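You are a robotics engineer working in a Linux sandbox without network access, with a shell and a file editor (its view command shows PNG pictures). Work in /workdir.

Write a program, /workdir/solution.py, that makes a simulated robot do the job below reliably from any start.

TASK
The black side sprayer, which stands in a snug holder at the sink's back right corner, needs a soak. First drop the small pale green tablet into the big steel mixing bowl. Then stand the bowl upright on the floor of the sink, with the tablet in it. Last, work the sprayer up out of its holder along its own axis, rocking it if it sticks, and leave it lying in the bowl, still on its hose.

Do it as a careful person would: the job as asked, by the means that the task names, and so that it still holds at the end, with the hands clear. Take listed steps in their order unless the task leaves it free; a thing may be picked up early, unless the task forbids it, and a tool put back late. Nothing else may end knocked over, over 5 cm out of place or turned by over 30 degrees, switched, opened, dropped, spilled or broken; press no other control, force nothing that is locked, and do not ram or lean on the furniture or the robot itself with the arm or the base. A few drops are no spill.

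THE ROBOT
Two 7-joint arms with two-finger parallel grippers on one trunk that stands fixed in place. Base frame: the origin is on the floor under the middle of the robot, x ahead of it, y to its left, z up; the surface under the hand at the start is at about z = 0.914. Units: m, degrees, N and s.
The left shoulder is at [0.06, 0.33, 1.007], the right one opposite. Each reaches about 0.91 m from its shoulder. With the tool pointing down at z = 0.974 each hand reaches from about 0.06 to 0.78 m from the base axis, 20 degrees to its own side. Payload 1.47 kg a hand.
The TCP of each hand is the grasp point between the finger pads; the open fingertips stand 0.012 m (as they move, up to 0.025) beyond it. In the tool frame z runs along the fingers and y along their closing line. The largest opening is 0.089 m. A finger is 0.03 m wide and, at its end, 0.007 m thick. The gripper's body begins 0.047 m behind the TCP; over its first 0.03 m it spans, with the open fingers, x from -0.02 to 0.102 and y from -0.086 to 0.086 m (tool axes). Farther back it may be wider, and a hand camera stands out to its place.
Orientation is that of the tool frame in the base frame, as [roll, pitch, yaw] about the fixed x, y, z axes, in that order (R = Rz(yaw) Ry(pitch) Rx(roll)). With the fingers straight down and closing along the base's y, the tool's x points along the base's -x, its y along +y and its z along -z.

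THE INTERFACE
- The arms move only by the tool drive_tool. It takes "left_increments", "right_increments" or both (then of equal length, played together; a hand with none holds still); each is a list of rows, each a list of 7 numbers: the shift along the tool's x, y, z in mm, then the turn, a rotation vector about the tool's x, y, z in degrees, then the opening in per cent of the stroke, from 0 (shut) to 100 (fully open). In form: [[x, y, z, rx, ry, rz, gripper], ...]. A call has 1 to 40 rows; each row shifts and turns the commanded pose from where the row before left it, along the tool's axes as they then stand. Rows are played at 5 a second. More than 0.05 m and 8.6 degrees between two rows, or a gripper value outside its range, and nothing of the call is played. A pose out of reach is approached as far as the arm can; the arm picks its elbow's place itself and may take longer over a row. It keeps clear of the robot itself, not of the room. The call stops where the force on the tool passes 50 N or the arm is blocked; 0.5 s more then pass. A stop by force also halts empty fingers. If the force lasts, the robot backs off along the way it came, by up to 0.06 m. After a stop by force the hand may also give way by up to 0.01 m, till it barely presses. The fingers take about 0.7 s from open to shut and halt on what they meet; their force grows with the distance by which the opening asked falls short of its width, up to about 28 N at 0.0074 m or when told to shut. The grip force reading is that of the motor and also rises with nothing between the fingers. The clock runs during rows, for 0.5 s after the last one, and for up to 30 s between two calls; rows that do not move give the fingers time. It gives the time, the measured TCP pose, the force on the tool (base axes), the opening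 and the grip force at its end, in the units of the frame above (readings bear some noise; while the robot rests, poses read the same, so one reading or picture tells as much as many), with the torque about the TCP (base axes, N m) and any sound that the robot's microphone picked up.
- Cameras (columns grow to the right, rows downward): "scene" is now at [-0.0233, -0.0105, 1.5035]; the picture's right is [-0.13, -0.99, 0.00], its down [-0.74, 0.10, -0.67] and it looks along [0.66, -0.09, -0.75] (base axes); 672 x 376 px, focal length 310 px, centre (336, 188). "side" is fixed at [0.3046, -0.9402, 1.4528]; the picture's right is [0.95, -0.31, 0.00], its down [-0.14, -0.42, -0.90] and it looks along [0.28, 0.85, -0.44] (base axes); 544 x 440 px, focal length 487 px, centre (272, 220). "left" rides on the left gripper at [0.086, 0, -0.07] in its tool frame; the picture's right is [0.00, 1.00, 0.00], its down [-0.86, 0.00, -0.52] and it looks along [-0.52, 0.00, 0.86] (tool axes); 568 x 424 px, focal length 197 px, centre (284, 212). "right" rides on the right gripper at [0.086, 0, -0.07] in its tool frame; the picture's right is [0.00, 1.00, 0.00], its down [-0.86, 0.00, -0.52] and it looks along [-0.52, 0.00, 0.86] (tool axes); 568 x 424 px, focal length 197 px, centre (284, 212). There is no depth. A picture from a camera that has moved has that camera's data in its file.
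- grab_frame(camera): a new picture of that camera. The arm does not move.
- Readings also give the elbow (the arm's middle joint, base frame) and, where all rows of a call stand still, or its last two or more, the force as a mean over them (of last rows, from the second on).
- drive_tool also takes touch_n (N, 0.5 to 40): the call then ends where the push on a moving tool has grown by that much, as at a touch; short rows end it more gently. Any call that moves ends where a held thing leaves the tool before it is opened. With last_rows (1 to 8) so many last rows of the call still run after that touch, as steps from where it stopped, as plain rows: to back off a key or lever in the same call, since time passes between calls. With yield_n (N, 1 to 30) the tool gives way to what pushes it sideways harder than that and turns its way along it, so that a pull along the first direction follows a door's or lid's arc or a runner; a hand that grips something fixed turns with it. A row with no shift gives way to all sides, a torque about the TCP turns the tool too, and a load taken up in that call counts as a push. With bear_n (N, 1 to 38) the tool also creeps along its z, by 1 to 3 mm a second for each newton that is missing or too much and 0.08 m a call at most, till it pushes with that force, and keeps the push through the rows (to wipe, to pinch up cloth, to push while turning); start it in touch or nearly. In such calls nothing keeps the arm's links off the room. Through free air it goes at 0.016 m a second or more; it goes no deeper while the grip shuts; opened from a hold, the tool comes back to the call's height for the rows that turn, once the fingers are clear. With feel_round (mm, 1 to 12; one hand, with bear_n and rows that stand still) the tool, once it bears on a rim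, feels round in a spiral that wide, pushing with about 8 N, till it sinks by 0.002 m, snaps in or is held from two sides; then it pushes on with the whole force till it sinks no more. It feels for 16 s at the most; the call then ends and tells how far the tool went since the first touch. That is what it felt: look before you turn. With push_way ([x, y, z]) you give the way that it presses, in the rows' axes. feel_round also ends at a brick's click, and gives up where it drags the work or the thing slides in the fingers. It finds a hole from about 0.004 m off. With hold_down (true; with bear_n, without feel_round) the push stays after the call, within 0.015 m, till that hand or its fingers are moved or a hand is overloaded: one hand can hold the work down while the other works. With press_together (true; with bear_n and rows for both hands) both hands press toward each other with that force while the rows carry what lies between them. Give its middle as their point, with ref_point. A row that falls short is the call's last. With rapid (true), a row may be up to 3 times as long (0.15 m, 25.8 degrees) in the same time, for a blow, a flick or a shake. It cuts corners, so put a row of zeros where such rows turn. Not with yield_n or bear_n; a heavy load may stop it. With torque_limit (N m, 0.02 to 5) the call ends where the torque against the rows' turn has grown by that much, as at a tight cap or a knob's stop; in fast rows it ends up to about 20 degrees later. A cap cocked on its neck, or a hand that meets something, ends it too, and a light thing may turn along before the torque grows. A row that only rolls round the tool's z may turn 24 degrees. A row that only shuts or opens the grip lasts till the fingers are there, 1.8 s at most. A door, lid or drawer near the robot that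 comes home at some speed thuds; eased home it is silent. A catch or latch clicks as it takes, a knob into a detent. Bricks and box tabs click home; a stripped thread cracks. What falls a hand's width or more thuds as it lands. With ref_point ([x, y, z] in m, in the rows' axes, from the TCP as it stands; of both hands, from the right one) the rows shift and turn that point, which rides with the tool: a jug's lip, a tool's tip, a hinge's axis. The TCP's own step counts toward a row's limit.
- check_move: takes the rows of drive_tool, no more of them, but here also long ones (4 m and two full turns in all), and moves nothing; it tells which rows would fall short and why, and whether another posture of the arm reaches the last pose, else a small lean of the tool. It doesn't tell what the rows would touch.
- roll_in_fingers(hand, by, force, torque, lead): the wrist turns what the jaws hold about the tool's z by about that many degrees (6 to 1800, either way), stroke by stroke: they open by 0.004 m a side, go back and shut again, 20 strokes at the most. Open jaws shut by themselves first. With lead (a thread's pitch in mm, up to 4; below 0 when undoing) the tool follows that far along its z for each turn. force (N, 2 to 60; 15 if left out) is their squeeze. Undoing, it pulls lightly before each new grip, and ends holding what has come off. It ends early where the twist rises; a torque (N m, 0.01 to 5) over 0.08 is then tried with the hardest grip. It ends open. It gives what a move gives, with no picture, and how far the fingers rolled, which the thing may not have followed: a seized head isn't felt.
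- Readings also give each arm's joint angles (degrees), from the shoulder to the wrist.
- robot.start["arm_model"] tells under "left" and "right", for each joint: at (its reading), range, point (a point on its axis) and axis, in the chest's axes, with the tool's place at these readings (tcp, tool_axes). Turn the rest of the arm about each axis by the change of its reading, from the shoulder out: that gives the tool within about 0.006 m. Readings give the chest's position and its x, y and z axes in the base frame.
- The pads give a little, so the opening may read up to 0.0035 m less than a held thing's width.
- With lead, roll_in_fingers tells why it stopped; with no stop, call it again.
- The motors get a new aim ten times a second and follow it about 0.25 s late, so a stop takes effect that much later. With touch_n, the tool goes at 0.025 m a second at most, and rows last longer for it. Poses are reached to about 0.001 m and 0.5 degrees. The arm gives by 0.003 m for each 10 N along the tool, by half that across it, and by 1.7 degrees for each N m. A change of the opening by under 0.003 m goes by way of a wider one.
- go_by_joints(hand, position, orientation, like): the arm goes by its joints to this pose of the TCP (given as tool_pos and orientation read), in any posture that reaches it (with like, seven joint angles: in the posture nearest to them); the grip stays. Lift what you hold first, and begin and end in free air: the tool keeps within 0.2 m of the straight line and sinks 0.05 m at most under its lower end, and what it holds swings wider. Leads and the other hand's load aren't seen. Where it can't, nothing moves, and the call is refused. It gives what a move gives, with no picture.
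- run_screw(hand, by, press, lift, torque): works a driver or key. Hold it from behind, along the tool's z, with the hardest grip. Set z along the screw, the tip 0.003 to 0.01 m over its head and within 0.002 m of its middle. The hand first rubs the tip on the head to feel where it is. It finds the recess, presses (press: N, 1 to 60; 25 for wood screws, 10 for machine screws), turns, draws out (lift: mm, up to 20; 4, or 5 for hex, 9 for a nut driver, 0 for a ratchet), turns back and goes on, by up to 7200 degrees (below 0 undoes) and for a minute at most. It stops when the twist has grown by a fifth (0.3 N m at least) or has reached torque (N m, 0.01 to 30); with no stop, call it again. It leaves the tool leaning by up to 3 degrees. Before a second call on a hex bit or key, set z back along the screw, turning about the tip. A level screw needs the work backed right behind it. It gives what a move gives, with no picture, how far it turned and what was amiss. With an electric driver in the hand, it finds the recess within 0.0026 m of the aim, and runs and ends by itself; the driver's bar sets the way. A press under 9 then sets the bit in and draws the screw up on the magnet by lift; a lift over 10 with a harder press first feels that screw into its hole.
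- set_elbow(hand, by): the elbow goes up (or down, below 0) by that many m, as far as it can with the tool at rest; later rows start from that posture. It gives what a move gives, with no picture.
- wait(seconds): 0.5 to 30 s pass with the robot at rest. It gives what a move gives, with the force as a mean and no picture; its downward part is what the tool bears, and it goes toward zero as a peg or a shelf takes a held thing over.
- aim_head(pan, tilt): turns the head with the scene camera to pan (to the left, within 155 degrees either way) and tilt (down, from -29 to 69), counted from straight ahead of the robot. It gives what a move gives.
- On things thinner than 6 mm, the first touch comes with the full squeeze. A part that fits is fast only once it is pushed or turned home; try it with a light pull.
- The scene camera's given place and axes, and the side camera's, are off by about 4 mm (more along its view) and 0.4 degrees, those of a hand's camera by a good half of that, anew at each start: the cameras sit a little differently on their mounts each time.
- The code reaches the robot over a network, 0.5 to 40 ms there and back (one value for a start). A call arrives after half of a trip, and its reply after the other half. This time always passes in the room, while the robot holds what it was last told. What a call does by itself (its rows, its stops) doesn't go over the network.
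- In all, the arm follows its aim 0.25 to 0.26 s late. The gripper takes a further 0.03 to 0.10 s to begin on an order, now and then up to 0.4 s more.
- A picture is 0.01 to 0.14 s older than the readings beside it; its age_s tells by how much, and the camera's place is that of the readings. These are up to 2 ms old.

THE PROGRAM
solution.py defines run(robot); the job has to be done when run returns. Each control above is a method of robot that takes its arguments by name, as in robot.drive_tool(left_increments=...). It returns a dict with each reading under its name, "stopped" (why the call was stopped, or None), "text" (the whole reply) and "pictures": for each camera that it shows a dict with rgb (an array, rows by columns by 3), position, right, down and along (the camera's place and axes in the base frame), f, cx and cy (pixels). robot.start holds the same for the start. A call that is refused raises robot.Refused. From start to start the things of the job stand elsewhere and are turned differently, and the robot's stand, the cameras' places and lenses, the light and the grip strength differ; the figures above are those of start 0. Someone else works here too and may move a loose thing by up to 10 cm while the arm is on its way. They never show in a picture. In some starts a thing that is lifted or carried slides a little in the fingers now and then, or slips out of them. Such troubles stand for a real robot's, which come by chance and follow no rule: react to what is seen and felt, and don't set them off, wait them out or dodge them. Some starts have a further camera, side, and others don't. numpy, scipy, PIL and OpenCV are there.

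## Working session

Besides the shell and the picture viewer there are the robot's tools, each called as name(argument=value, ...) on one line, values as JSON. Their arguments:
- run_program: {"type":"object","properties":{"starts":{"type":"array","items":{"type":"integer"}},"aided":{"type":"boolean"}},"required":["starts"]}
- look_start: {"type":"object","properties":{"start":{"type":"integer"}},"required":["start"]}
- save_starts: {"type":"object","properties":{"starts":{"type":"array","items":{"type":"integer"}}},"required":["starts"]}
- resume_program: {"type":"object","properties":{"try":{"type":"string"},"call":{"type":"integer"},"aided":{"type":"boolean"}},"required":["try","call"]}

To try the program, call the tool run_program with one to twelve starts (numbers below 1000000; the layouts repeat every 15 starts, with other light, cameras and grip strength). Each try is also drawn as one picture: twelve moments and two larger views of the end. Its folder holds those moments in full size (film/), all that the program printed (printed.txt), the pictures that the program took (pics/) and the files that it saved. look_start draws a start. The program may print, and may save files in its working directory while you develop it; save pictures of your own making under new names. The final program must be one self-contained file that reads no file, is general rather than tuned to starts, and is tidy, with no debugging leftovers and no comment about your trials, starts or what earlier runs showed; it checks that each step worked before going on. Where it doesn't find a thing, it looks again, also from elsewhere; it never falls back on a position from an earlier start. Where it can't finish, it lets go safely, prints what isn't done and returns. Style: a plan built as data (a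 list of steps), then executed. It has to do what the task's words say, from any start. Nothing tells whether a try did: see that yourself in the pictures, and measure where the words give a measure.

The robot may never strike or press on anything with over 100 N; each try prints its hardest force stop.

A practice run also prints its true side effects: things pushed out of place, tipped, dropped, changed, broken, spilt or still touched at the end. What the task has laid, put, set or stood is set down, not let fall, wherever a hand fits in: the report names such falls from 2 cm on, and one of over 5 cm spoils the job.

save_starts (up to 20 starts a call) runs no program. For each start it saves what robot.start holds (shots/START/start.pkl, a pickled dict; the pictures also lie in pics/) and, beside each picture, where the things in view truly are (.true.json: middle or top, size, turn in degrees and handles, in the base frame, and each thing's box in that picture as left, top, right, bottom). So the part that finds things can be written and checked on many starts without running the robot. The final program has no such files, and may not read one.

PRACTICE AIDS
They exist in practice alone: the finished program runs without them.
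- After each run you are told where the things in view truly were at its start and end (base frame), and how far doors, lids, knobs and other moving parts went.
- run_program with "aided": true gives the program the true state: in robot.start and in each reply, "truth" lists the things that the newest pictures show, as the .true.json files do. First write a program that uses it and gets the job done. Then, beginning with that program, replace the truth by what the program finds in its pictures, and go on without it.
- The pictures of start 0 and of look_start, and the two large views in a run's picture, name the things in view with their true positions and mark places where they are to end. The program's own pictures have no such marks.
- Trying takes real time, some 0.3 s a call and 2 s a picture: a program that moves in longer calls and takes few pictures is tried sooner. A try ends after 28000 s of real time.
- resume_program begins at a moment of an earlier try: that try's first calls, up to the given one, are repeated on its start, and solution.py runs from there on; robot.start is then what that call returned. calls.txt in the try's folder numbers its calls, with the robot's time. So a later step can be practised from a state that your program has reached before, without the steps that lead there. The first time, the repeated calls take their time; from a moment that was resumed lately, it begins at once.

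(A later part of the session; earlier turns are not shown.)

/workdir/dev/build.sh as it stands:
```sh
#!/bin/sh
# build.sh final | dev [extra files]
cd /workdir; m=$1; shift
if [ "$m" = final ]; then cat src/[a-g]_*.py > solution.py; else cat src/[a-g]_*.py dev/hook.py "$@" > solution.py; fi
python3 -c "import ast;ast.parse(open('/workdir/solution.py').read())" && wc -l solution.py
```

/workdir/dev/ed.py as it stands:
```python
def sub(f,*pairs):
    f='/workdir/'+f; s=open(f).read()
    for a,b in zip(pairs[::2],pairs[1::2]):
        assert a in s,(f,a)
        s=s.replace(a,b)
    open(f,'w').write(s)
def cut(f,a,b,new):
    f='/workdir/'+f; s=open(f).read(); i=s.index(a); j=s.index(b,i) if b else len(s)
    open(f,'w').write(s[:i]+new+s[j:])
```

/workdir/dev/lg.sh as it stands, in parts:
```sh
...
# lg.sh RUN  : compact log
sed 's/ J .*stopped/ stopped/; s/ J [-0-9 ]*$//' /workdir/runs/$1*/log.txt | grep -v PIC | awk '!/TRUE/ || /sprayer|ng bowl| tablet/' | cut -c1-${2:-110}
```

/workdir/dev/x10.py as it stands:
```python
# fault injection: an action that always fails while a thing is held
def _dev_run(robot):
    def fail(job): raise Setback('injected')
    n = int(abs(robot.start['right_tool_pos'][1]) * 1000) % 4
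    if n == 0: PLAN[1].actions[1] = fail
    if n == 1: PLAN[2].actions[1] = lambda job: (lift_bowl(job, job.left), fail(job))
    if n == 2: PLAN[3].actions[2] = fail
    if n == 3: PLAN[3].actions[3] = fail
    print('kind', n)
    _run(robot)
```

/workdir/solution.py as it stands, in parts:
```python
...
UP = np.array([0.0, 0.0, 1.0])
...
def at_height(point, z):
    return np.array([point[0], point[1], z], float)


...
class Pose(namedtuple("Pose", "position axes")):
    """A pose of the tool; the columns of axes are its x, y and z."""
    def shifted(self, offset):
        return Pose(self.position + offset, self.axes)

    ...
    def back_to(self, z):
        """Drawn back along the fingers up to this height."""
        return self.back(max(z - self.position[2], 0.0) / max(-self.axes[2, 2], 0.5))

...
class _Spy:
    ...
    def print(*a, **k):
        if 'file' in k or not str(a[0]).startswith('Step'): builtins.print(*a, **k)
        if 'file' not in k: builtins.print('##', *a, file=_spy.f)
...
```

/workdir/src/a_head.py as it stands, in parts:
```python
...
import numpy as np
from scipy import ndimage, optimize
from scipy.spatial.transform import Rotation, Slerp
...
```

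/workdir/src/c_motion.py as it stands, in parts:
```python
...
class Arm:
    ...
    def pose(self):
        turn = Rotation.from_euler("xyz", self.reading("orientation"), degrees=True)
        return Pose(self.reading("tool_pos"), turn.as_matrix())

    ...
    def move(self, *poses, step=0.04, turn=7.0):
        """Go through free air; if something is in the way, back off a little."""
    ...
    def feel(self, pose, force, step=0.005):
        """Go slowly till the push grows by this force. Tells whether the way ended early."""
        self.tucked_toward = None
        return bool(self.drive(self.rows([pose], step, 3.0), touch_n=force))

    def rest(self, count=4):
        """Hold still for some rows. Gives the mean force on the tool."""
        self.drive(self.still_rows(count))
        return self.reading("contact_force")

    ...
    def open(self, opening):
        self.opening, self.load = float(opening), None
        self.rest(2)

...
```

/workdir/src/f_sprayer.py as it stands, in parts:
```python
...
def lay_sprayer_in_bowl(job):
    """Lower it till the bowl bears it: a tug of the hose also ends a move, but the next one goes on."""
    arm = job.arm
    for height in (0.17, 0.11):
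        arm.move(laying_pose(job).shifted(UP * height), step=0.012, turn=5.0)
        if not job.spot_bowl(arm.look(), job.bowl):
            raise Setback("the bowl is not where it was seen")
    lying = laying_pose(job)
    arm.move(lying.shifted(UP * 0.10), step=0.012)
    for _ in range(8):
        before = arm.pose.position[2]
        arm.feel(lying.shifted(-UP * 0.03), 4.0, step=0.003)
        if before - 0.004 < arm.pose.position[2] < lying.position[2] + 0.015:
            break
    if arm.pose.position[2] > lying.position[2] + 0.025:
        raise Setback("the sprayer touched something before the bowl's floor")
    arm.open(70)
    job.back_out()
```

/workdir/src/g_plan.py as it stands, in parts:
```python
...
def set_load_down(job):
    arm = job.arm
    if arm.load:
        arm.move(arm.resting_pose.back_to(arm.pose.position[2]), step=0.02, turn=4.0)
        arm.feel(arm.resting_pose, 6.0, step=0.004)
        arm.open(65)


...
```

run_program(starts=[0,5,4,2], aided=true)

```text
start 0: the program ran to its end; ended at 63 s after 38 calls; force stops 0; side effects: none; picture: runs/045_start0/film.png
truly, at the start (base frame, m): dishwasher tablet middle [0.602, -0.494, 0.921], turned -158.0 degrees; steel mixing bowl middle [0.554, -0.243, 0.976], turned -42.0 degrees; sink top [0.64, 0.45, 0.695], turned -90.0 degrees; side sprayer middle [0.917, 0.139, 0.999], turned -90.0 degrees
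truly, at the end (base frame, m): dishwasher tablet middle [0.601, -0.492, 0.921], turned -158.0 degrees; steel mixing bowl middle [0.554, -0.243, 0.976], turned -42.0 degrees; sink top [0.64, 0.45, 0.695], turned -90.0 degrees; side sprayer middle [0.917, 0.139, 0.999], turned -90.0 degrees
truly, parts that move: dishwasher power button slides from 0 (shut) to 3 (open) mm: -0 at the start, -0 to -0 on the way, -0 at the end; dishwasher start button slides from 0 (shut) to 3 (open) mm: -0 at the start, -0 to -0 on the way, -0 at the end
kind 0
Setback: injected
Setback: injected
Setback: injected
Setback: injected
Setback: injected
Not done, or not seen to be done: drop the tablet into the bowl; stand the bowl in the sink; lay the sprayer in the bowl

start 5: the program ran to its end; ended at 103 s after 59 calls; force stops 0; side effects: none; picture: runs/045_start5/film.png
truly, at the start (base frame, m): dishwasher tablet middle [0.477, -0.645, 0.921], turned 20.0 degrees; steel mixing bowl middle [0.62, -0.125, 0.976], turned -178.0 degrees; sink top [0.64, 0.4, 0.695], turned -90.0 degrees; side sprayer middle [0.917, 0.089, 0.999], turned -90.0 degrees
truly, at the end (base frame, m): dishwasher tablet middle [0.603, -0.124, 0.925], turned 150.0 degrees; steel mixing bowl middle [0.618, -0.131, 0.976], turned 180.0 degrees; sink top [0.64, 0.4, 0.695], turned -90.0 degrees; side sprayer middle [0.917, 0.089, 0.999], turned -90.0 degrees
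truly, parts that move: sprayer trigger slides from 0 (shut) to 5 (open) mm: -0 at the start, -0 to -0 on the way, -0 at the end; dishwasher power button slides from 0 (shut) to 3 (open) mm: -0 at the start, -0 to -0 on the way, -0 at the end; dishwasher start button slides from 0 (shut) to 3 (open) mm: -0 at the start, -0 to -0 on the way, -0 at the end; cloth drawer slides from 0 (shut) to 380 (open) mm: 0 at the start, 0 to 0 on the way, 0 at the end
kind 1
Setback: the tablet slipped out of the fingers
Setback: injected
Setback: injected
Setback: injected
Setback: injected
Setback: injected
Not done, or not seen to be done: stand the bowl in the sink; lay the sprayer in the bowl

start 4: the program ran to its end; ended at 179 s after 99 calls; force stops 0; side effects: none; picture: runs/045_start4/film.png
truly, at the start (base frame, m): dishwasher tablet middle [0.391, -0.514, 0.921], turned 120.0 degrees; steel mixing bowl middle [0.605, -0.297, 0.976], turned -100.0 degrees; sink top [0.64, 0.5, 0.695], turned -90.0 degrees; side sprayer middle [0.917, 0.189, 0.999], turned -90.0 degrees
truly, at the end (base frame, m): dishwasher tablet middle [0.637, 0.537, 0.706], turned -175.0 degrees; steel mixing bowl middle [0.612, 0.539, 0.757], turned -96.0 degrees; side sprayer middle [0.918, 0.192, 0.999], turned -82.0 degrees
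truly, parts that move: dishwasher start button slides from 0 (shut) to 3 (open) mm: -0 at the start, -0 to -0 on the way, -0 at the end; cloth drawer slides from 0 (shut) to 380 (open) mm: 0 at the start, 0 to 0 on the way, 0 at the end; sprayer trigger slides from 0 (shut) to 5 (open) mm: -0 at the start, -0 to -0 on the way, -0 at the end; tap lever turns from 0 (shut) to 56 (open) degrees: 0 at the start, 0 to 0 on the way, 0 at the end; tap temperature dial turns from 0 (shut) to 75 (open) degrees: 0 at the start, 0 to 0 on the way, 0 at the end; right sink door turns from 0 (shut) to 120 (open) degrees: 0 at the start, 0 to 0 on the way, 0 at the end; soap pump slides from 0 (shut) to 14 (open) mm: -0 at the start, -0 to -0 on the way, -0 at the end
kind 2
Setback: injected
Setback: injected
Setback: injected
Setback: injected
Setback: injected
Not done, or not seen to be done: lay the sprayer in the bowl

start 2: the program ran to its end; ended at 256 s after 140 calls; force stops 0; side effects: none; picture: runs/045_start2/film.png
truly, at the start (base frame, m): dishwasher tablet middle [0.441, -0.655, 0.921], turned 69.0 degrees; steel mixing bowl middle [0.637, -0.218, 0.976], turned 140.0 degrees; sink top [0.59, 0.35, 0.695], turned -90.0 degrees; side sprayer middle [0.867, 0.039, 0.999], turned -90.0 degrees; sprayer trigger middle [0.831, 0.031, 1.032], slid to -0.0 (shut 0.0, open 0.005)
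truly, at the end (base frame, m): dishwasher tablet middle [0.599, 0.388, 0.706], turned 89.0 degrees; steel mixing bowl middle [0.574, 0.385, 0.757], turned 130.0 degrees; sink top [0.59, 0.35, 0.695], turned -90.0 degrees; side sprayer middle [0.547, 0.474, 0.822], turned 44.0 degrees
truly, parts that move: sprayer trigger slides from 0 (shut) to 5 (open) mm: -0 at the start, -0 to -0 on the way, -0 at the end; dishwasher start button slides from 0 (shut) to 3 (open) mm: -0 at the start, -0 to -0 on the way, -0 at the end; cloth drawer slides from 0 (shut) to 380 (open) mm: 0 at the start, 0 to 0 on the way, 0 at the end; dishwasher power button slides from 0 (shut) to 3 (open) mm: -0 at the start, -0 to -0 on the way, -0 at the end; tap lever turns from 0 (shut) to 56 (open) degrees: 0 at the start, 0 to 0 on the way, 0 at the end; tap temperature dial turns from 0 (shut) to 75 (open) degrees: 0 at the start, 0 to 0 on the way, 0 at the end; right sink door turns from 0 (shut) to 120 (open) degrees: 0 at the start, 0 to 0 on the way, 0 at the end; soap pump slides from 0 (shut) to 14 (open) mm: -0 at the start, -0 to -0 on the way, -0 at the end
kind 3
Setback: injected
Setback: injected
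Setback: injected
Setback: injected
Setback: injected
Not done, or not seen to be done: lay the sprayer in the bowl
```

```bash
cd /workdir && sh dev/build.sh final; grep -n "slipped" runs/045_start5/log.txt | head -2; awk '/^2[6-9] |^3[0-4] /{p=1} /^35 /{p=0} p' runs/045_start5/log.txt | sed 's/ J [-0-9 ]*/ /' | cut -c1-230; echo; tac runs/045_start2/log.txt | awk '{print} /injected/{exit}' | tac | sed 's/ J [-0-9 ]*/ /' | cut -c1-200 | head -20
```

```text
1049 solution.py
71:## Setback: the tablet slipped out of the fingers
26 43.7 r dt 474 -646 970 | -180 0 -71 F 0.0 0.0 0.1 T -0.02 -0.02 -0.01 w58.2 
27 PIC 10 right
    find_green_tablets 
    find_green_tablets [ 0.473 -0.647  0.914] 19 0.03 [ 0.178 -0.578  0.914] 156 1.31
28 45.6 r dt 473 -647 941 | -180 0 -71 F 0.0 0.6 -0.9 T -0.01 0.03 0.00 w58.2 
29 47.0 r d 473 -647 942 | -180 0 -71 F 0.1 -0.8 0.2 T 0.02 0.04 -0.01 w33.8 
      TRUE  tablet [0.473, -0.646, 0.922] yaw 20.0 tilt 0 [0.914, 0.929]
30 49.5 r d 473 -647 1115 | -180 0 -71 F 0.2 0.0 -0.8 T -0.03 0.01 0.01 w33.8 
      TRUE  tablet [0.473, -0.646, 1.095] yaw 20.0 tilt 0 [1.087, 1.102]
31 54.3 r d 618 -129 1110 | -180 0 20 F -1.1 -0.1 -0.2 T -0.03 0.01 -0.06 w33.8 
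      TRUE  tablet [0.618, -0.129, 1.082] yaw 110.0 tilt 0 [1.075, 1.09]
32 PIC 11 right
    find_bowl [ 0.632 -0.128  0.914] 0.53
33 56.4 r d 646 -124 1080 | 180 -20 20 F -0.1 0.3 0.0 T -0.02 -0.01 -0.01 w0.1 heard: thud stopped in row 6 (right hand): the held thing left the tool; the commanded pose is now the measured one
      TRUE  tablet [0.605, -0.118, 0.926] yaw 151.0 tilt 176 [0.918, 0.935]
## Setback: the tablet slipped out of the fingers
## Step: find the sink and the bowl
34 57.7 r d 646 -124 1080 | 180 -20 20 F -0.3 0.1 -1.4 T -0.01 0.00 0.01 w57.8 
      TRUE  tablet [0.604, -0.119, 0.925] yaw 152.0 tilt 180 [0.918, 0.933]

## Setback: injected
134 239.3 l d 559 539 944 | 158 -30 -53 F 1.1 -5.1 0.0 T 0.10 0.04 0.03 w35.5 
      TRUE sprayer [0.546, 0.533, 0.924] yaw 26.0 tilt 102 [0.867, 0.982]
      TRUE trigger [0.543, 0.576, 0.949] yaw None tilt None None
135 246.8 l dt 555 464 842 | 158 -30 -53 F 0.4 0.1 -0.3 T -0.06 -0.03 0.04 w35.5 stopped in row 34 (left hand): the force on the tool changed by as much as was asked; the commanded pose now lies on th
      TRUE  tablet [0.599, 0.388, 0.706] yaw 89.0 tilt 0 [0.699, 0.714]
      TRUE ng bowl [0.574, 0.385, 0.757] yaw 130.0 tilt 0 [0.695, 0.82]
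      TRUE sprayer [0.539, 0.463, 0.82] yaw 26.0 tilt 81 [0.766, 0.874]
      TRUE trigger [0.545, 0.496, 0.857] yaw None tilt None None
136 247.9 l d 555 466 842 | 158 -30 -53 F -0.2 -0.1 -0.4 T 0.02 0.00 -0.03 w57.5 
      TRUE sprayer [0.547, 0.474, 0.822] yaw 44.0 tilt 93 [0.774, 0.87]
      TRUE trigger [0.506, 0.485, 0.847] yaw None tilt None None
137 248.8 l d 555 465 842 | 158 -30 -53 F 0.4 -0.1 0.0 T 0.01 0.01 -0.02 w57.5 
      TRUE sprayer [0.547, 0.474, 0.822] yaw 44.0 tilt 93 [0.775, 0.869]
      TRUE trigger [0.505, 0.485, 0.847] yaw None tilt None None
138 252.4 l d 500 503 1114 | 158 -30 -53 F -0.2 0.0 -0.3 T 0.00 -0.03 0.02 w57.5 
      TRUE sprayer [0.547, 0.474, 0.822] yaw 44.0 tilt 93 [0.774, 0.87]
139 254.8 l g 329 436 1249 | -180 -0 21 F -0.2 -0.5 0.5 T -0.02 -0.01 -0.04 w57.5 
140 256.2 l g 250 549 1249 | 180 0 49 F -0.6 -0.7 0.6 T -0.01 0.01 0.01 w57.5 
## Not done, or not seen to be done: lay the sprayer in the bowl
```

```bash
cd /workdir && python3 - <<'E'
exec(open('dev/ed.py').read())
sub('src/c_motion.py','''    def rest(self, count=4):''','''    def lower(self, pose):
        """Lower the load till something bears it near the pose: a tug also ends a move, but the next one goes on."""
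        for _ in range(8):
            before = self.pose.position[2]
            self.feel(pose.shifted(-UP * 0.03), 4.0, step=0.003)
            if before - 0.004 < self.pose.position[2] < pose.position[2] + 0.015:
                break

    def rest(self, count=4):''')
sub('src/f_sprayer.py','''    """Lower it till the bowl bears it: a tug of the hose also ends a move, but the next one goes on."""
''','','''    for _ in range(8):
        before = arm.pose.position[2]
        arm.feel(lying.shifted(-UP * 0.03), 4.0, step=0.003)
        if before - 0.004 < arm.pose.position[2] < lying.position[2] + 0.015:
            break
''','''    arm.lower(lying)
''')
sub('src/g_plan.py','''        arm.move(arm.resting_pose.back_to(arm.pose.position[2]), step=0.02, turn=4.0)
        arm.feel(arm.resting_pose, 6.0, step=0.004)
''','''        position, axes = arm.resting_pose
        arm.move(Pose(at_height(position, arm.pose.position[2]), axes), step=0.02, turn=4.0)
        arm.lower(arm.resting_pose)
''')
E
sh dev/build.sh dev dev/x10.py; awk 'length>120' solution.py | head -3 | cut -c1-60
```

```text
1112 solution.py
        s.r = r; s.start = r.start; s.Refused = r.Refused; s
            t = '%s %s yaw %s tilt %s %s' % (x['name'][-7:],
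                ex = [l[:120] for l in n['text'].split('\n')
```

run_program(starts=[0,5,4,2], aided=true)

```text
start 0: the program ran to its end; ended at 71 s after 39 calls; force stops 0; side effects: none; picture: runs/046_start0/film.png
truly, at the start (base frame, m): dishwasher tablet middle [0.602, -0.494, 0.921], turned -158.0 degrees; steel mixing bowl middle [0.554, -0.243, 0.976], turned -42.0 degrees; sink top [0.64, 0.45, 0.695], turned -90.0 degrees; side sprayer middle [0.917, 0.139, 0.999], turned -90.0 degrees
truly, at the end (base frame, m): dishwasher tablet middle [0.601, -0.492, 0.921], turned -158.0 degrees; steel mixing bowl middle [0.554, -0.243, 0.976], turned -42.0 degrees; sink top [0.64, 0.45, 0.695], turned -90.0 degrees; side sprayer middle [0.917, 0.139, 0.999], turned -90.0 degrees
truly, parts that move: dishwasher power button slides from 0 (shut) to 3 (open) mm: -0 at the start, -0 to -0 on the way, -0 at the end; dishwasher start button slides from 0 (shut) to 3 (open) mm: -0 at the start, -0 to -0 on the way, -0 at the end
kind 0
Setback: injected
Setback: injected
Setback: injected
Setback: injected
Setback: injected
Not done, or not seen to be done: drop the tablet into the bowl; stand the bowl in the sink; lay the sprayer in the bowl

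start 5: the program ran to its end; ended at 105 s after 58 calls; force stops 0; side effects: none; picture: runs/046_start5/film.png
truly, at the start (base frame, m): dishwasher tablet middle [0.477, -0.645, 0.921], turned 20.0 degrees; steel mixing bowl middle [0.62, -0.125, 0.976], turned -178.0 degrees; sink top [0.64, 0.4, 0.695], turned -90.0 degrees; side sprayer middle [0.917, 0.089, 0.999], turned -90.0 degrees
truly, at the end (base frame, m): dishwasher tablet middle [0.655, -0.123, 0.925], turned 106.0 degrees; steel mixing bowl middle [0.619, -0.128, 0.976], turned -179.0 degrees; sink top [0.64, 0.4, 0.695], turned -90.0 degrees; side sprayer middle [0.917, 0.089, 0.999], turned -90.0 degrees
truly, parts that move: sprayer trigger slides from 0 (shut) to 5 (open) mm: -0 at the start, -0 to -0 on the way, -0 at the end; dishwasher power button slides from 0 (shut) to 3 (open) mm: -0 at the start, -0 to -0 on the way, -0 at the end; dishwasher start button slides from 0 (shut) to 3 (open) mm: -0 at the start, -0 to -0 on the way, -0 at the end; cloth drawer slides from 0 (shut) to 380 (open) mm: 0 at the start, 0 to 0 on the way, 0 at the end
kind 1
Setback: injected
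Setback: injected
Setback: injected
Setback: injected
Setback: injected
Not done, or not seen to be done: stand the bowl in the sink; lay the sprayer in the bowl

start 4: the program ran to its end; ended at 182 s after 100 calls; force stops 0; side effects: none; picture: runs/046_start4/film.png
truly, at the start (base frame, m): dishwasher tablet middle [0.391, -0.514, 0.921], turned 120.0 degrees; steel mixing bowl middle [0.605, -0.297, 0.976], turned -100.0 degrees; sink top [0.64, 0.5, 0.695], turned -90.0 degrees; side sprayer middle [0.917, 0.189, 0.999], turned -90.0 degrees
truly, at the end (base frame, m): dishwasher tablet middle [0.627, 0.532, 0.706], turned 178.0 degrees; steel mixing bowl middle [0.602, 0.536, 0.757], turned -103.0 degrees; sink top [0.64, 0.5, 0.695], turned -90.0 degrees; side sprayer middle [0.918, 0.188, 0.999], turned -90.0 degrees
truly, parts that move: dishwasher start button slides from 0 (shut) to 3 (open) mm: -0 at the start, -0 to -0 on the way, -0 at the end; cloth drawer slides from 0 (shut) to 380 (open) mm: 0 at the start, 0 to 0 on the way, 0 at the end; sprayer trigger slides from 0 (shut) to 5 (open) mm: -0 at the start, -0 to -0 on the way, -0 at the end; tap lever turns from 0 (shut) to 56 (open) degrees: 0 at the start, 0 to 0 on the way, 0 at the end; tap temperature dial turns from 0 (shut) to 75 (open) degrees: 0 at the start, 0 to 0 on the way, 0 at the end; right sink door turns from 0 (shut) to 120 (open) degrees: 0 at the start, 0 to 0 on the way, 0 at the end; soap pump slides from 0 (shut) to 14 (open) mm: -0 at the start, -0 to -0 on the way, -0 at the end
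kind 2
Setback: injected
Setback: injected
Setback: injected
Setback: injected
Setback: injected
Not done, or not seen to be done: lay the sprayer in the bowl

start 2: the program ran to its end; ended at 266 s after 145 calls; force stops 0; side effects: none; picture: runs/046_start2/film.png
truly, at the start (base frame, m): dishwasher tablet middle [0.441, -0.655, 0.921], turned 69.0 degrees; steel mixing bowl middle [0.637, -0.218, 0.976], turned 140.0 degrees; sink top [0.59, 0.35, 0.695], turned -90.0 degrees; side sprayer middle [0.867, 0.039, 0.999], turned -90.0 degrees; sprayer trigger middle [0.831, 0.031, 1.032], slid to -0.0 (shut 0.0, open 0.005)
truly, at the end (base frame, m): dishwasher tablet middle [0.587, 0.402, 0.706], turned 96.0 degrees; steel mixing bowl middle [0.566, 0.401, 0.757], turned 130.0 degrees; sink top [0.59, 0.35, 0.695], turned -90.0 degrees; side sprayer middle [0.578, 0.373, 0.757], turned 64.0 degrees
truly, parts that move: sprayer trigger slides from 0 (shut) to 5 (open) mm: -0 at the start, -0 to -0 on the way, -0 at the end; dishwasher start button slides from 0 (shut) to 3 (open) mm: -0 at the start, -0 to -0 on the way, -0 at the end; cloth drawer slides from 0 (shut) to 380 (open) mm: 0 at the start, 0 to 0 on the way, 0 at the end; dishwasher power button slides from 0 (shut) to 3 (open) mm: -0 at the start, -0 to -0 on the way, -0 at the end; tap lever turns from 0 (shut) to 56 (open) degrees: 0 at the start, 0 to 0 on the way, 0 at the end; tap temperature dial turns from 0 (shut) to 75 (open) degrees: 0 at the start, 0 to 0 on the way, 0 at the end; right sink door turns from 0 (shut) to 120 (open) degrees: 0 at the start, 0 to 0 on the way, 0 at the end; soap pump slides from 0 (shut) to 14 (open) mm: -0 at the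 start, -0 to -0 on the way, -0 at the end
kind 3
Setback: injected
Setback: injected
Setback: injected
Setback: injected
Setback: injected
Not done, or not seen to be done: lay the sprayer in the bowl
```

```bash
cd /workdir && sh dev/build.sh final && awk 'length>120' solution.py | wc -l && grep -nE "truth|open\(['\"]|pickle|_dev|TODO|start [0-9]" solution.py; python3 - <<'E'
import ast,re
s=open('/workdir/solution.py').read(); t=ast.parse(s)
names=[n.name for n in ast.walk(t) if isinstance(n,(ast.FunctionDef,ast.ClassDef))]+[a.asname or a.name for n in ast.walk(t) if isinstance(n,(ast.Import,ast.ImportFrom)) for a in n.names]+re.findall(r'\b[A-Z][A-Z_]{2,}\b',s)
print('used once:',[n for n in set(names) if len(re.findall(r'\b'+n+r'\b',s))<2])
E
```

```text
1053 solution.py
0
used once: ['ZYZ', 'BORDER_REPLICATE', 'optimize']
```

run_program(starts=[122,123,124,125,126,127,128,129,130,131,132,133])

```text
start 122: the program ran to its end; ended at 187 s after 103 calls; force stops 0; side effects: none; picture: runs/047_start122/film.png
truly, at the start (base frame, m): dishwasher tablet middle [0.441, -0.655, 0.921], turned 69.0 degrees; steel mixing bowl middle [0.637, -0.218, 0.976], turned 140.0 degrees; sink top [0.59, 0.35, 0.695], turned -90.0 degrees; side sprayer middle [0.867, 0.039, 0.999], turned -90.0 degrees
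truly, at the end (base frame, m): dishwasher tablet middle [0.591, 0.374, 0.706], turned 85.0 degrees; steel mixing bowl middle [0.563, 0.384, 0.757], turned 128.0 degrees; sink top [0.59, 0.35, 0.695], turned -90.0 degrees; side sprayer middle [0.579, 0.352, 0.758], turned 60.0 degrees
truly, parts that move: sprayer trigger slides from 0 (shut) to 5 (open) mm: -0 at the start, -0 to -0 on the way, -0 at the end; cloth drawer slides from 0 (shut) to 380 (open) mm: 0 at the start, 0 to 0 on the way, 0 at the end; dishwasher power button slides from 0 (shut) to 3 (open) mm: -0 at the start, -0 to -0 on the way, -0 at the end; tap lever turns from 0 (shut) to 56 (open) degrees: 0 at the start, 0 to 0 on the way, 0 at the end; tap temperature dial turns from 0 (shut) to 75 (open) degrees: 0 at the start, 0 to 0 on the way, 0 at the end; right sink door turns from 0 (shut) to 120 (open) degrees: 0 at the start, 0 to 0 on the way, 0 at the end; soap pump slides from 0 (shut) to 14 (open) mm: -0 at the start, -0 to -0 on the way, -0 at the end
Step: find the sink and the bowl
Step: drop the tablet into the bowl
Step: stand the bowl in the sink
Step: lay the sprayer in the bowl
Step: take the hands clear
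The sprayer lies in the bowl in the sink, with the tablet.

start 123: the program ran to its end; ended at 187 s after 103 calls; force stops 0; side effects: none; picture: runs/047_start123/film.png
truly, at the start (base frame, m): dishwasher tablet middle [0.292, -0.349, 0.921], turned 48.0 degrees; steel mixing bowl middle [0.558, -0.216, 0.976], turned -8.0 degrees; sink top [0.49, 0.55, 0.695], turned -90.0 degrees; side sprayer middle [0.767, 0.239, 0.999], turned -90.0 degrees; arrow card middle [0.735, -0.038, 1.402], turned 180.0 degrees
truly, at the end (base frame, m): dishwasher tablet middle [0.488, 0.58, 0.706], turned 92.0 degrees; steel mixing bowl middle [0.466, 0.594, 0.757], turned -19.0 degrees; side sprayer middle [0.476, 0.564, 0.757], turned 60.0 degrees; sponge middle [0.385, -0.64, 0.93]
truly, parts that move: sprayer trigger slides from 0 (shut) to 5 (open) mm: -0 at the start, -0 to -0 on the way, -0 at the end; tap lever turns from 0 (shut) to 56 (open) degrees: 0 at the start, 0 to 0 on the way, 0 at the end; tap temperature dial turns from 0 (shut) to 75 (open) degrees: 0 at the start, 0 to 0 on the way, 0 at the end; right sink door turns from 0 (shut) to 120 (open) degrees: 0 at the start, 0 to 0 on the way, 0 at the end; soap pump slides from 0 (shut) to 14 (open) mm: -0 at the start, -0 to -0 on the way, -0 at the end
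Step: find the sink and the bowl
Step: drop the tablet into the bowl
Step: stand the bowl in the sink
Step: lay the sprayer in the bowl
Step: take the hands clear
The sprayer lies in the bowl in the sink, with the tablet.

start 124: the program ran to its end; ended at 208 s after 116 calls; force stops 0; side effects: none; picture: runs/047_start124/film.png
truly, at the start (base frame, m): dishwasher tablet middle [0.391, -0.514, 0.921], turned 120.0 degrees; steel mixing bowl middle [0.605, -0.297, 0.976], turned -100.0 degrees; sink top [0.64, 0.5, 0.695], turned -90.0 degrees; side sprayer middle [0.918, 0.189, 0.999], turned -90.0 degrees
truly, at the end (base frame, m): dishwasher tablet middle [0.649, 0.549, 0.706], turned -166.0 degrees; steel mixing bowl middle [0.625, 0.541, 0.757], turned -90.0 degrees; sink top [0.64, 0.5, 0.695], turned -90.0 degrees; side sprayer middle [0.635, 0.506, 0.758], turned 58.0 degrees
truly, parts that move: dishwasher start button slides from 0 (shut) to 3 (open) mm: -0 at the start, -0 to -0 on the way, -0 at the end; cloth drawer slides from 0 (shut) to 380 (open) mm: 0 at the start, 0 to 0 on the way, 0 at the end; sprayer trigger slides from 0 (shut) to 5 (open) mm: -0 at the start, -0 to -0 on the way, -0 at the end; tap lever turns from 0 (shut) to 56 (open) degrees: 0 at the start, 0 to 0 on the way, 0 at the end; tap temperature dial turns from 0 (shut) to 75 (open) degrees: 0 at the start, 0 to 0 on the way, 0 at the end; right sink door turns from 0 (shut) to 120 (open) degrees: 0 at the start, 0 to 0 on the way, 0 at the end; soap pump slides from 0 (shut) to 14 (open) mm: -0 at the start, -0 to -0 on the way, -0 at the end
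Step: find the sink and the bowl
Step: drop the tablet into the bowl
Step: stand the bowl in the sink
Step: lay the sprayer in the bowl
Step: take the hands clear
The sprayer lies in the bowl in the sink, with the tablet.

start 125: the program ran to its end; ended at 189 s after 102 calls; force stops 0; side effects: none; picture: runs/047_start125/film.png
truly, at the start (base frame, m): dishwasher tablet middle [0.477, -0.645, 0.921], turned 20.0 degrees; steel mixing bowl middle [0.62, -0.125, 0.976], turned -178.0 degrees; sink top [0.64, 0.4, 0.695], turned -90.0 degrees; side sprayer middle [0.917, 0.089, 0.999], turned -90.0 degrees
truly, at the end (base frame, m): dishwasher tablet middle [0.663, 0.436, 0.706], turned 98.0 degrees; steel mixing bowl middle [0.633, 0.435, 0.757], turned 167.0 degrees; sink top [0.64, 0.4, 0.695], turned -90.0 degrees; side sprayer middle [0.641, 0.4, 0.757], turned 63.0 degrees
truly, parts that move: sprayer trigger slides from 0 (shut) to 5 (open) mm: -0 at the start, -0 to -0 on the way, -0 at the end; dishwasher start button slides from 0 (shut) to 3 (open) mm: -0 at the start, -0 to -0 on the way, -0 at the end; tap lever turns from 0 (shut) to 56 (open) degrees: 0 at the start, 0 to 0 on the way, 0 at the end; tap temperature dial turns from 0 (shut) to 75 (open) degrees: 0 at the start, 0 to 0 on the way, 0 at the end; right sink door turns from 0 (shut) to 120 (open) degrees: 0 at the start, 0 to 0 on the way, 0 at the end; soap pump slides from 0 (shut) to 14 (open) mm: -0 at the start, -0 to -0 on the way, -0 at the end
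Step: find the sink and the bowl
Step: drop the tablet into the bowl
Step: stand the bowl in the sink
Step: lay the sprayer in the bowl
Step: take the hands clear
The sprayer lies in the bowl in the sink, with the tablet.

start 126: the program ran to its end; ended at 209 s after 113 calls; force stops 0; side effects: none; picture: runs/047_start126/film.png
truly, at the start (base frame, m): dishwasher tablet middle [0.415, -0.583, 0.921], turned -49.0 degrees; steel mixing bowl middle [0.722, -0.254, 0.976], turned -36.0 degrees; sink top [0.64, 0.45, 0.695], turned -90.0 degrees; side sprayer middle [0.917, 0.139, 0.999], turned -90.0 degrees
truly, at the end (base frame, m): dishwasher tablet middle [0.64, 0.491, 0.706], turned 9.0 degrees; steel mixing bowl middle [0.618, 0.491, 0.757], turned -34.0 degrees; sink top [0.64, 0.45, 0.695], turned -90.0 degrees; side sprayer middle [0.634, 0.462, 0.758], turned 63.0 degrees
truly, parts that move: sprayer trigger slides from 0 (shut) to 5 (open) mm: -0 at the start, -0 to -0 on the way, -0 at the end; dishwasher start button slides from 0 (shut) to 3 (open) mm: -0 at the start, -0 to -0 on the way, -0 at the end; cloth drawer slides from 0 (shut) to 380 (open) mm: 0 at the start, 0 to 0 on the way, 0 at the end; tap lever turns from 0 (shut) to 56 (open) degrees: 0 at the start, 0 to 0 on the way, 0 at the end; tap temperature dial turns from 0 (shut) to 75 (open) degrees: 0 at the start, 0 to 0 on the way, 0 at the end; right sink door turns from 0 (shut) to 120 (open) degrees: 0 at the start, 0 to 0 on the way, 0 at the end; soap pump slides from 0 (shut) to 14 (open) mm: -0 at the start, -0 to -0 on the way, -0 at the end
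Step: find the sink and the bowl
Step: drop the tablet into the bowl
Step: stand the bowl in the sink
Step: lay the sprayer in the bowl
Step: take the hands clear
The sprayer lies in the bowl in the sink, with the tablet.

start 127: the program ran to its end; ended at 186 s after 101 calls; force stops 0; side effects: none; picture: runs/047_start127/film.png
truly, at the start (base frame, m): dishwasher tablet middle [0.434, -0.382, 0.921], turned 168.0 degrees; steel mixing bowl middle [0.48, -0.19, 0.976], turned -170.0 degrees; sink top [0.64, 0.35, 0.695], turned -90.0 degrees; side sprayer middle [0.917, 0.039, 0.999], turned -90.0 degrees
truly, at the end (base frame, m): dishwasher tablet middle [0.64, 0.388, 0.706], turned -67.0 degrees; steel mixing bowl middle [0.609, 0.388, 0.757], turned -171.0 degrees; sink top [0.64, 0.35, 0.695], turned -90.0 degrees; side sprayer middle [0.622, 0.359, 0.757], turned 61.0 degrees
truly, parts that move: dishwasher power button slides from 0 (shut) to 3 (open) mm: -0 at the start, -0 to -0 on the way, -0 at the end; dishwasher start button slides from 0 (shut) to 3 (open) mm: -0 at the start, -0 to -0 on the way, -0 at the end; sprayer trigger slides from 0 (shut) to 5 (open) mm: -0 at the start, -0 to -0 on the way, -0 at the end; tap lever turns from 0 (shut) to 56 (open) degrees: 0 at the start, 0 to 0 on the way, 0 at the end; tap temperature dial turns from 0 (shut) to 75 (open) degrees: 0 at the start, 0 to 0 on the way, 0 at the end; right sink door turns from 0 (shut) to 120 (open) degrees: 0 at the start, 0 to 0 on the way, 0 at the end; soap pump slides from 0 (shut) to 14 (open) mm: -0 at the start, -0 to -0 on the way, -0 at the end
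Step: find the sink and the bowl
Step: drop the tablet into the bowl
Step: stand the bowl in the sink
Step: lay the sprayer in the bowl
Step: take the hands clear
The sprayer lies in the bowl in the sink, with the tablet.

start 128: the program ran to its end; ended at 190 s after 102 calls; force stops 0; side effects: none; picture: runs/047_start128/film.png
truly, at the start (base frame, m): dishwasher tablet middle [0.513, -0.635, 0.921], turned 174.0 degrees; steel mixing bowl middle [0.51, -0.141, 0.976], turned -4.0 degrees; sink top [0.59, 0.4, 0.695], turned -90.0 degrees; side sprayer middle [0.867, 0.089, 0.999], turned -90.0 degrees
truly, at the end (base frame, m): dishwasher tablet middle [0.564, 0.441, 0.706], turned -167.0 degrees; steel mixing bowl middle [0.541, 0.439, 0.757], turned -12.0 degrees; sink top [0.59, 0.4, 0.695], turned -90.0 degrees; side sprayer middle [0.552, 0.415, 0.756], turned 63.0 degrees
truly, parts that move: sprayer trigger slides from 0 (shut) to 5 (open) mm: -0 at the start, -0 to -0 on the way, -0 at the end; dishwasher power button slides from 0 (shut) to 3 (open) mm: -0 at the start, -0 to -0 on the way, -0 at the end; tap lever turns from 0 (shut) to 56 (open) degrees: 0 at the start, 0 to 0 on the way, 0 at the end; tap temperature dial turns from 0 (shut) to 75 (open) degrees: 0 at the start, 0 to 0 on the way, 0 at the end; right sink door turns from 0 (shut) to 120 (open) degrees: 0 at the start, 0 to 0 on the way, 0 at the end; soap pump slides from 0 (shut) to 14 (open) mm: -0 at the start, -0 to -0 on the way, -0 at the end
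Step: find the sink and the bowl
Step: drop the tablet into the bowl
Step: stand the bowl in the sink
Step: lay the sprayer in the bowl
Step: take the hands clear
The sprayer lies in the bowl in the sink, with the tablet.

start 129: the program ran to its end; ended at 209 s after 113 calls; force stops 0; side effects: none; picture: runs/047_start129/film.png
truly, at the start (base frame, m): dishwasher tablet middle [0.379, -0.392, 0.921], turned -157.0 degrees; steel mixing bowl middle [0.632, -0.31, 0.976], turned -13.0 degrees; sink top [0.59, 0.45, 0.695], turned -90.0 degrees; side sprayer middle [0.867, 0.139, 0.999], turned -90.0 degrees
truly, at the end (base frame, m): dishwasher tablet middle [0.582, 0.491, 0.706], turned -166.0 degrees; steel mixing bowl middle [0.564, 0.487, 0.757], turned -4.0 degrees; sink top [0.59, 0.45, 0.695], turned -90.0 degrees; side sprayer middle [0.575, 0.457, 0.757], turned 64.0 degrees; sponge middle [0.485, -0.74, 0.93]
truly, parts that move: dishwasher start button slides from 0 (shut) to 3 (open) mm: -0 at the start, -0 to -0 on the way, -0 at the end; dishwasher power button slides from 0 (shut) to 3 (open) mm: -0 at the start, -0 to -0 on the way, -0 at the end; sprayer trigger slides from 0 (shut) to 5 (open) mm: -0 at the start, -0 to -0 on the way, -0 at the end; tap lever turns from 0 (shut) to 56 (open) degrees: 0 at the start, 0 to 0 on the way, 0 at the end; tap temperature dial turns from 0 (shut) to 75 (open) degrees: 0 at the start, 0 to 0 on the way, 0 at the end; right sink door turns from 0 (shut) to 120 (open) degrees: 0 at the start, 0 to 0 on the way, 0 at the end; soap pump slides from 0 (shut) to 14 (open) mm: -0 at the start, -0 to -0 on the way, -0 at the end
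Step: find the sink and the bowl
Step: drop the tablet into the bowl
Step: stand the bowl in the sink
Step: lay the sprayer in the bowl
Step: take the hands clear
The sprayer lies in the bowl in the sink, with the tablet.

start 130: the program ran to its end; ended at 187 s after 103 calls; force stops 0; side effects: none; picture: runs/047_start130/film.png
truly, at the start (base frame, m): dishwasher tablet middle [0.676, -0.563, 0.921], turned -157.0 degrees; steel mixing bowl middle [0.514, -0.169, 0.976], turned 71.0 degrees; sink top [0.64, 0.4, 0.695], turned -90.0 degrees; side sprayer middle [0.917, 0.089, 0.999], turned -90.0 degrees
truly, at the end (base frame, m): dishwasher tablet middle [0.635, 0.43, 0.706], turned -168.0 degrees; steel mixing bowl middle [0.611, 0.44, 0.757], turned 64.0 degrees; sink top [0.64, 0.4, 0.695], turned -90.0 degrees; side sprayer middle [0.622, 0.409, 0.757], turned 61.0 degrees
truly, parts that move: sprayer trigger slides from 0 (shut) to 5 (open) mm: -0 at the start, -0 to -0 on the way, -0 at the end; tap lever turns from 0 (shut) to 56 (open) degrees: 0 at the start, 0 to 0 on the way, 0 at the end; tap temperature dial turns from 0 (shut) to 75 (open) degrees: 0 at the start, 0 to 0 on the way, 0 at the end; right sink door turns from 0 (shut) to 120 (open) degrees: 0 at the start, 0 to 0 on the way, 0 at the end; soap pump slides from 0 (shut) to 14 (open) mm: -0 at the start, -0 to -0 on the way, -0 at the end
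Step: find the sink and the bowl
Step: drop the tablet into the bowl
Step: stand the bowl in the sink
Step: lay the sprayer in the bowl
Step: take the hands clear
The sprayer lies in the bowl in the sink, with the tablet.

start 131: the program ran to its end; ended at 216 s after 116 calls; force stops 0; side effects: none; picture: runs/047_start131/film.png
truly, at the start (base frame, m): dishwasher tablet middle [0.604, -0.566, 0.921], turned 164.0 degrees; steel mixing bowl middle [0.752, -0.236, 0.976], turned -131.0 degrees; sink top [0.64, 0.4, 0.695], turned -90.0 degrees; side sprayer middle [0.917, 0.089, 0.999], turned -90.0 degrees
truly, at the end (base frame, m): dishwasher tablet middle [0.644, 0.44, 0.706], turned -170.0 degrees; steel mixing bowl middle [0.621, 0.433, 0.757], turned -126.0 degrees; sink top [0.64, 0.4, 0.695], turned -90.0 degrees; side sprayer middle [0.636, 0.405, 0.757], turned 59.0 degrees
truly, parts that move: sprayer trigger slides from 0 (shut) to 5 (open) mm: -0 at the start, -0 to -0 on the way, -0 at the end; tap lever turns from 0 (shut) to 56 (open) degrees: 0 at the start, 0 to 0 on the way, 0 at the end; tap temperature dial turns from 0 (shut) to 75 (open) degrees: 0 at the start, 0 to 0 on the way, 0 at the end; right sink door turns from 0 (shut) to 120 (open) degrees: 0 at the start, 0 to 0 on the way, 0 at the end; soap pump slides from 0 (shut) to 14 (open) mm: -0 at the start, -0 to -0 on the way, -0 at the end
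Step: find the sink and the bowl
Step: drop the tablet into the bowl
Step: stand the bowl in the sink
Step: lay the sprayer in the bowl
Step: take the hands clear
The sprayer lies in the bowl in the sink, with the tablet.

start 132: the program ran to its end; ended at 211 s after 116 calls; force stops 0; side effects: none; picture: runs/047_start132/film.png
truly, at the start (base frame, m): dishwasher tablet middle [0.394, -0.583, 0.921], turned 158.0 degrees; steel mixing bowl middle [0.624, -0.272, 0.976], turned 7.0 degrees; sink top [0.64, 0.35, 0.695], turned -90.0 degrees; side sprayer middle [0.917, 0.039, 0.999], turned -90.0 degrees
truly, at the end (base frame, m): dishwasher tablet middle [0.643, 0.415, 0.706], turned -148.0 degrees; steel mixing bowl middle [0.614, 0.395, 0.757], turned 14.0 degrees; sink top [0.64, 0.35, 0.695], turned -90.0 degrees; side sprayer middle [0.621, 0.363, 0.757], turned 60.0 degrees
truly, parts that move: sprayer trigger slides from 0 (shut) to 5 (open) mm: -0 at the start, -0 to -0 on the way, -0 at the end; dishwasher power button slides from 0 (shut) to 3 (open) mm: -0 at the start, -0 to -0 on the way, -0 at the end; tap lever turns from 0 (shut) to 56 (open) degrees: 0 at the start, 0 to 0 on the way, 0 at the end; tap temperature dial turns from 0 (shut) to 75 (open) degrees: 0 at the start, 0 to 0 on the way, 0 at the end; right sink door turns from 0 (shut) to 120 (open) degrees: 0 at the start, 0 to 0 on the way, 0 at the end; soap pump slides from 0 (shut) to 14 (open) mm: -0 at the start, -0 to -0 on the way, -0 at the end
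Step: find the sink and the bowl
Step: drop the tablet into the bowl
Step: stand the bowl in the sink
Step: lay the sprayer in the bowl
Step: take the hands clear
The sprayer lies in the bowl in the sink, with the tablet.

start 133: the program ran to its end; ended at 182 s after 101 calls; force stops 0; side effects: none; picture: runs/047_start133/film.png
truly, at the start (base frame, m): dishwasher tablet middle [0.377, -0.365, 0.921], turned -137.0 degrees; steel mixing bowl middle [0.596, -0.212, 0.976], turned 79.0 degrees; sink top [0.49, 0.35, 0.695], turned -90.0 degrees; side sprayer middle [0.767, 0.039, 0.999], turned -90.0 degrees
truly, at the end (base frame, m): dishwasher tablet middle [0.503, 0.402, 0.706], turned -75.0 degrees; steel mixing bowl middle [0.477, 0.393, 0.757], turned 73.0 degrees; sink top [0.49, 0.35, 0.695], turned -90.0 degrees; side sprayer middle [0.492, 0.369, 0.757], turned 62.0 degrees
truly, parts that move: sprayer trigger slides from 0 (shut) to 5 (open) mm: -0 at the start, -0 to -0 on the way, -0 at the end; dishwasher power button slides from 0 (shut) to 3 (open) mm: -0 at the start, -0 to -0 on the way, -0 at the end; dishwasher start button slides from 0 (shut) to 3 (open) mm: -0 at the start, -0 to -0 on the way, -0 at the end; tap lever turns from 0 (shut) to 56 (open) degrees: 0 at the start, 0 to 0 on the way, 0 at the end; tap temperature dial turns from 0 (shut) to 75 (open) degrees: 0 at the start, 0 to 0 on the way, 0 at the end; right sink door turns from 0 (shut) to 120 (open) degrees: 0 at the start, 0 to 0 on the way, 0 at the end; soap pump slides from 0 (shut) to 14 (open) mm: -0 at the start, -0 to -0 on the way, -0 at the end
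Step: find the sink and the bowl
Step: drop the tablet into the bowl
Step: stand the bowl in the sink
Step: lay the sprayer in the bowl
Step: take the hands clear
The sprayer lies in the bowl in the sink, with the tablet.
```

```bash
cd /workdir && sed -i 's/from scipy import ndimage, optimize/from scipy import ndimage/' src/a_head.py && sh dev/build.sh dev && cat dev/rel.py
```

```text
1102 solution.py
import sys,glob,re,numpy as np
from scipy.spatial.transform import Rotation as R
for r in sorted(sum([glob.glob('/workdir/runs/%s*'%a) for a in sys.argv[1:]],[])):
    o=[];cur=None
    for l in open(r+'/log.txt'):
        m=re.match(r'(\d+) \S+ l \S+ (\S+ \S+ \S+) \| (\S+ \S+ \S+) F .*? w([0-9.]+)',l)
        if m: cur=(np.array(m[2].split(),float),R.from_euler('xyz',np.array(m[3].split(),float),degrees=True),float(m[4]),m[1])
        m=re.match(r' +TRUE +trigger (\[.*?\])',l)
        if m and cur and 28<cur[2]<42:
            v=cur[1].inv().apply(np.array(eval(m[1]))*1000-cur[0]); s='%.0f,%.0f,%.0f'%tuple(v)
            if not o or np.abs(v-last).max()>2.5: o.append(cur[3]+':'+s); last=v
    print(r[14:],' '.join(o))
```

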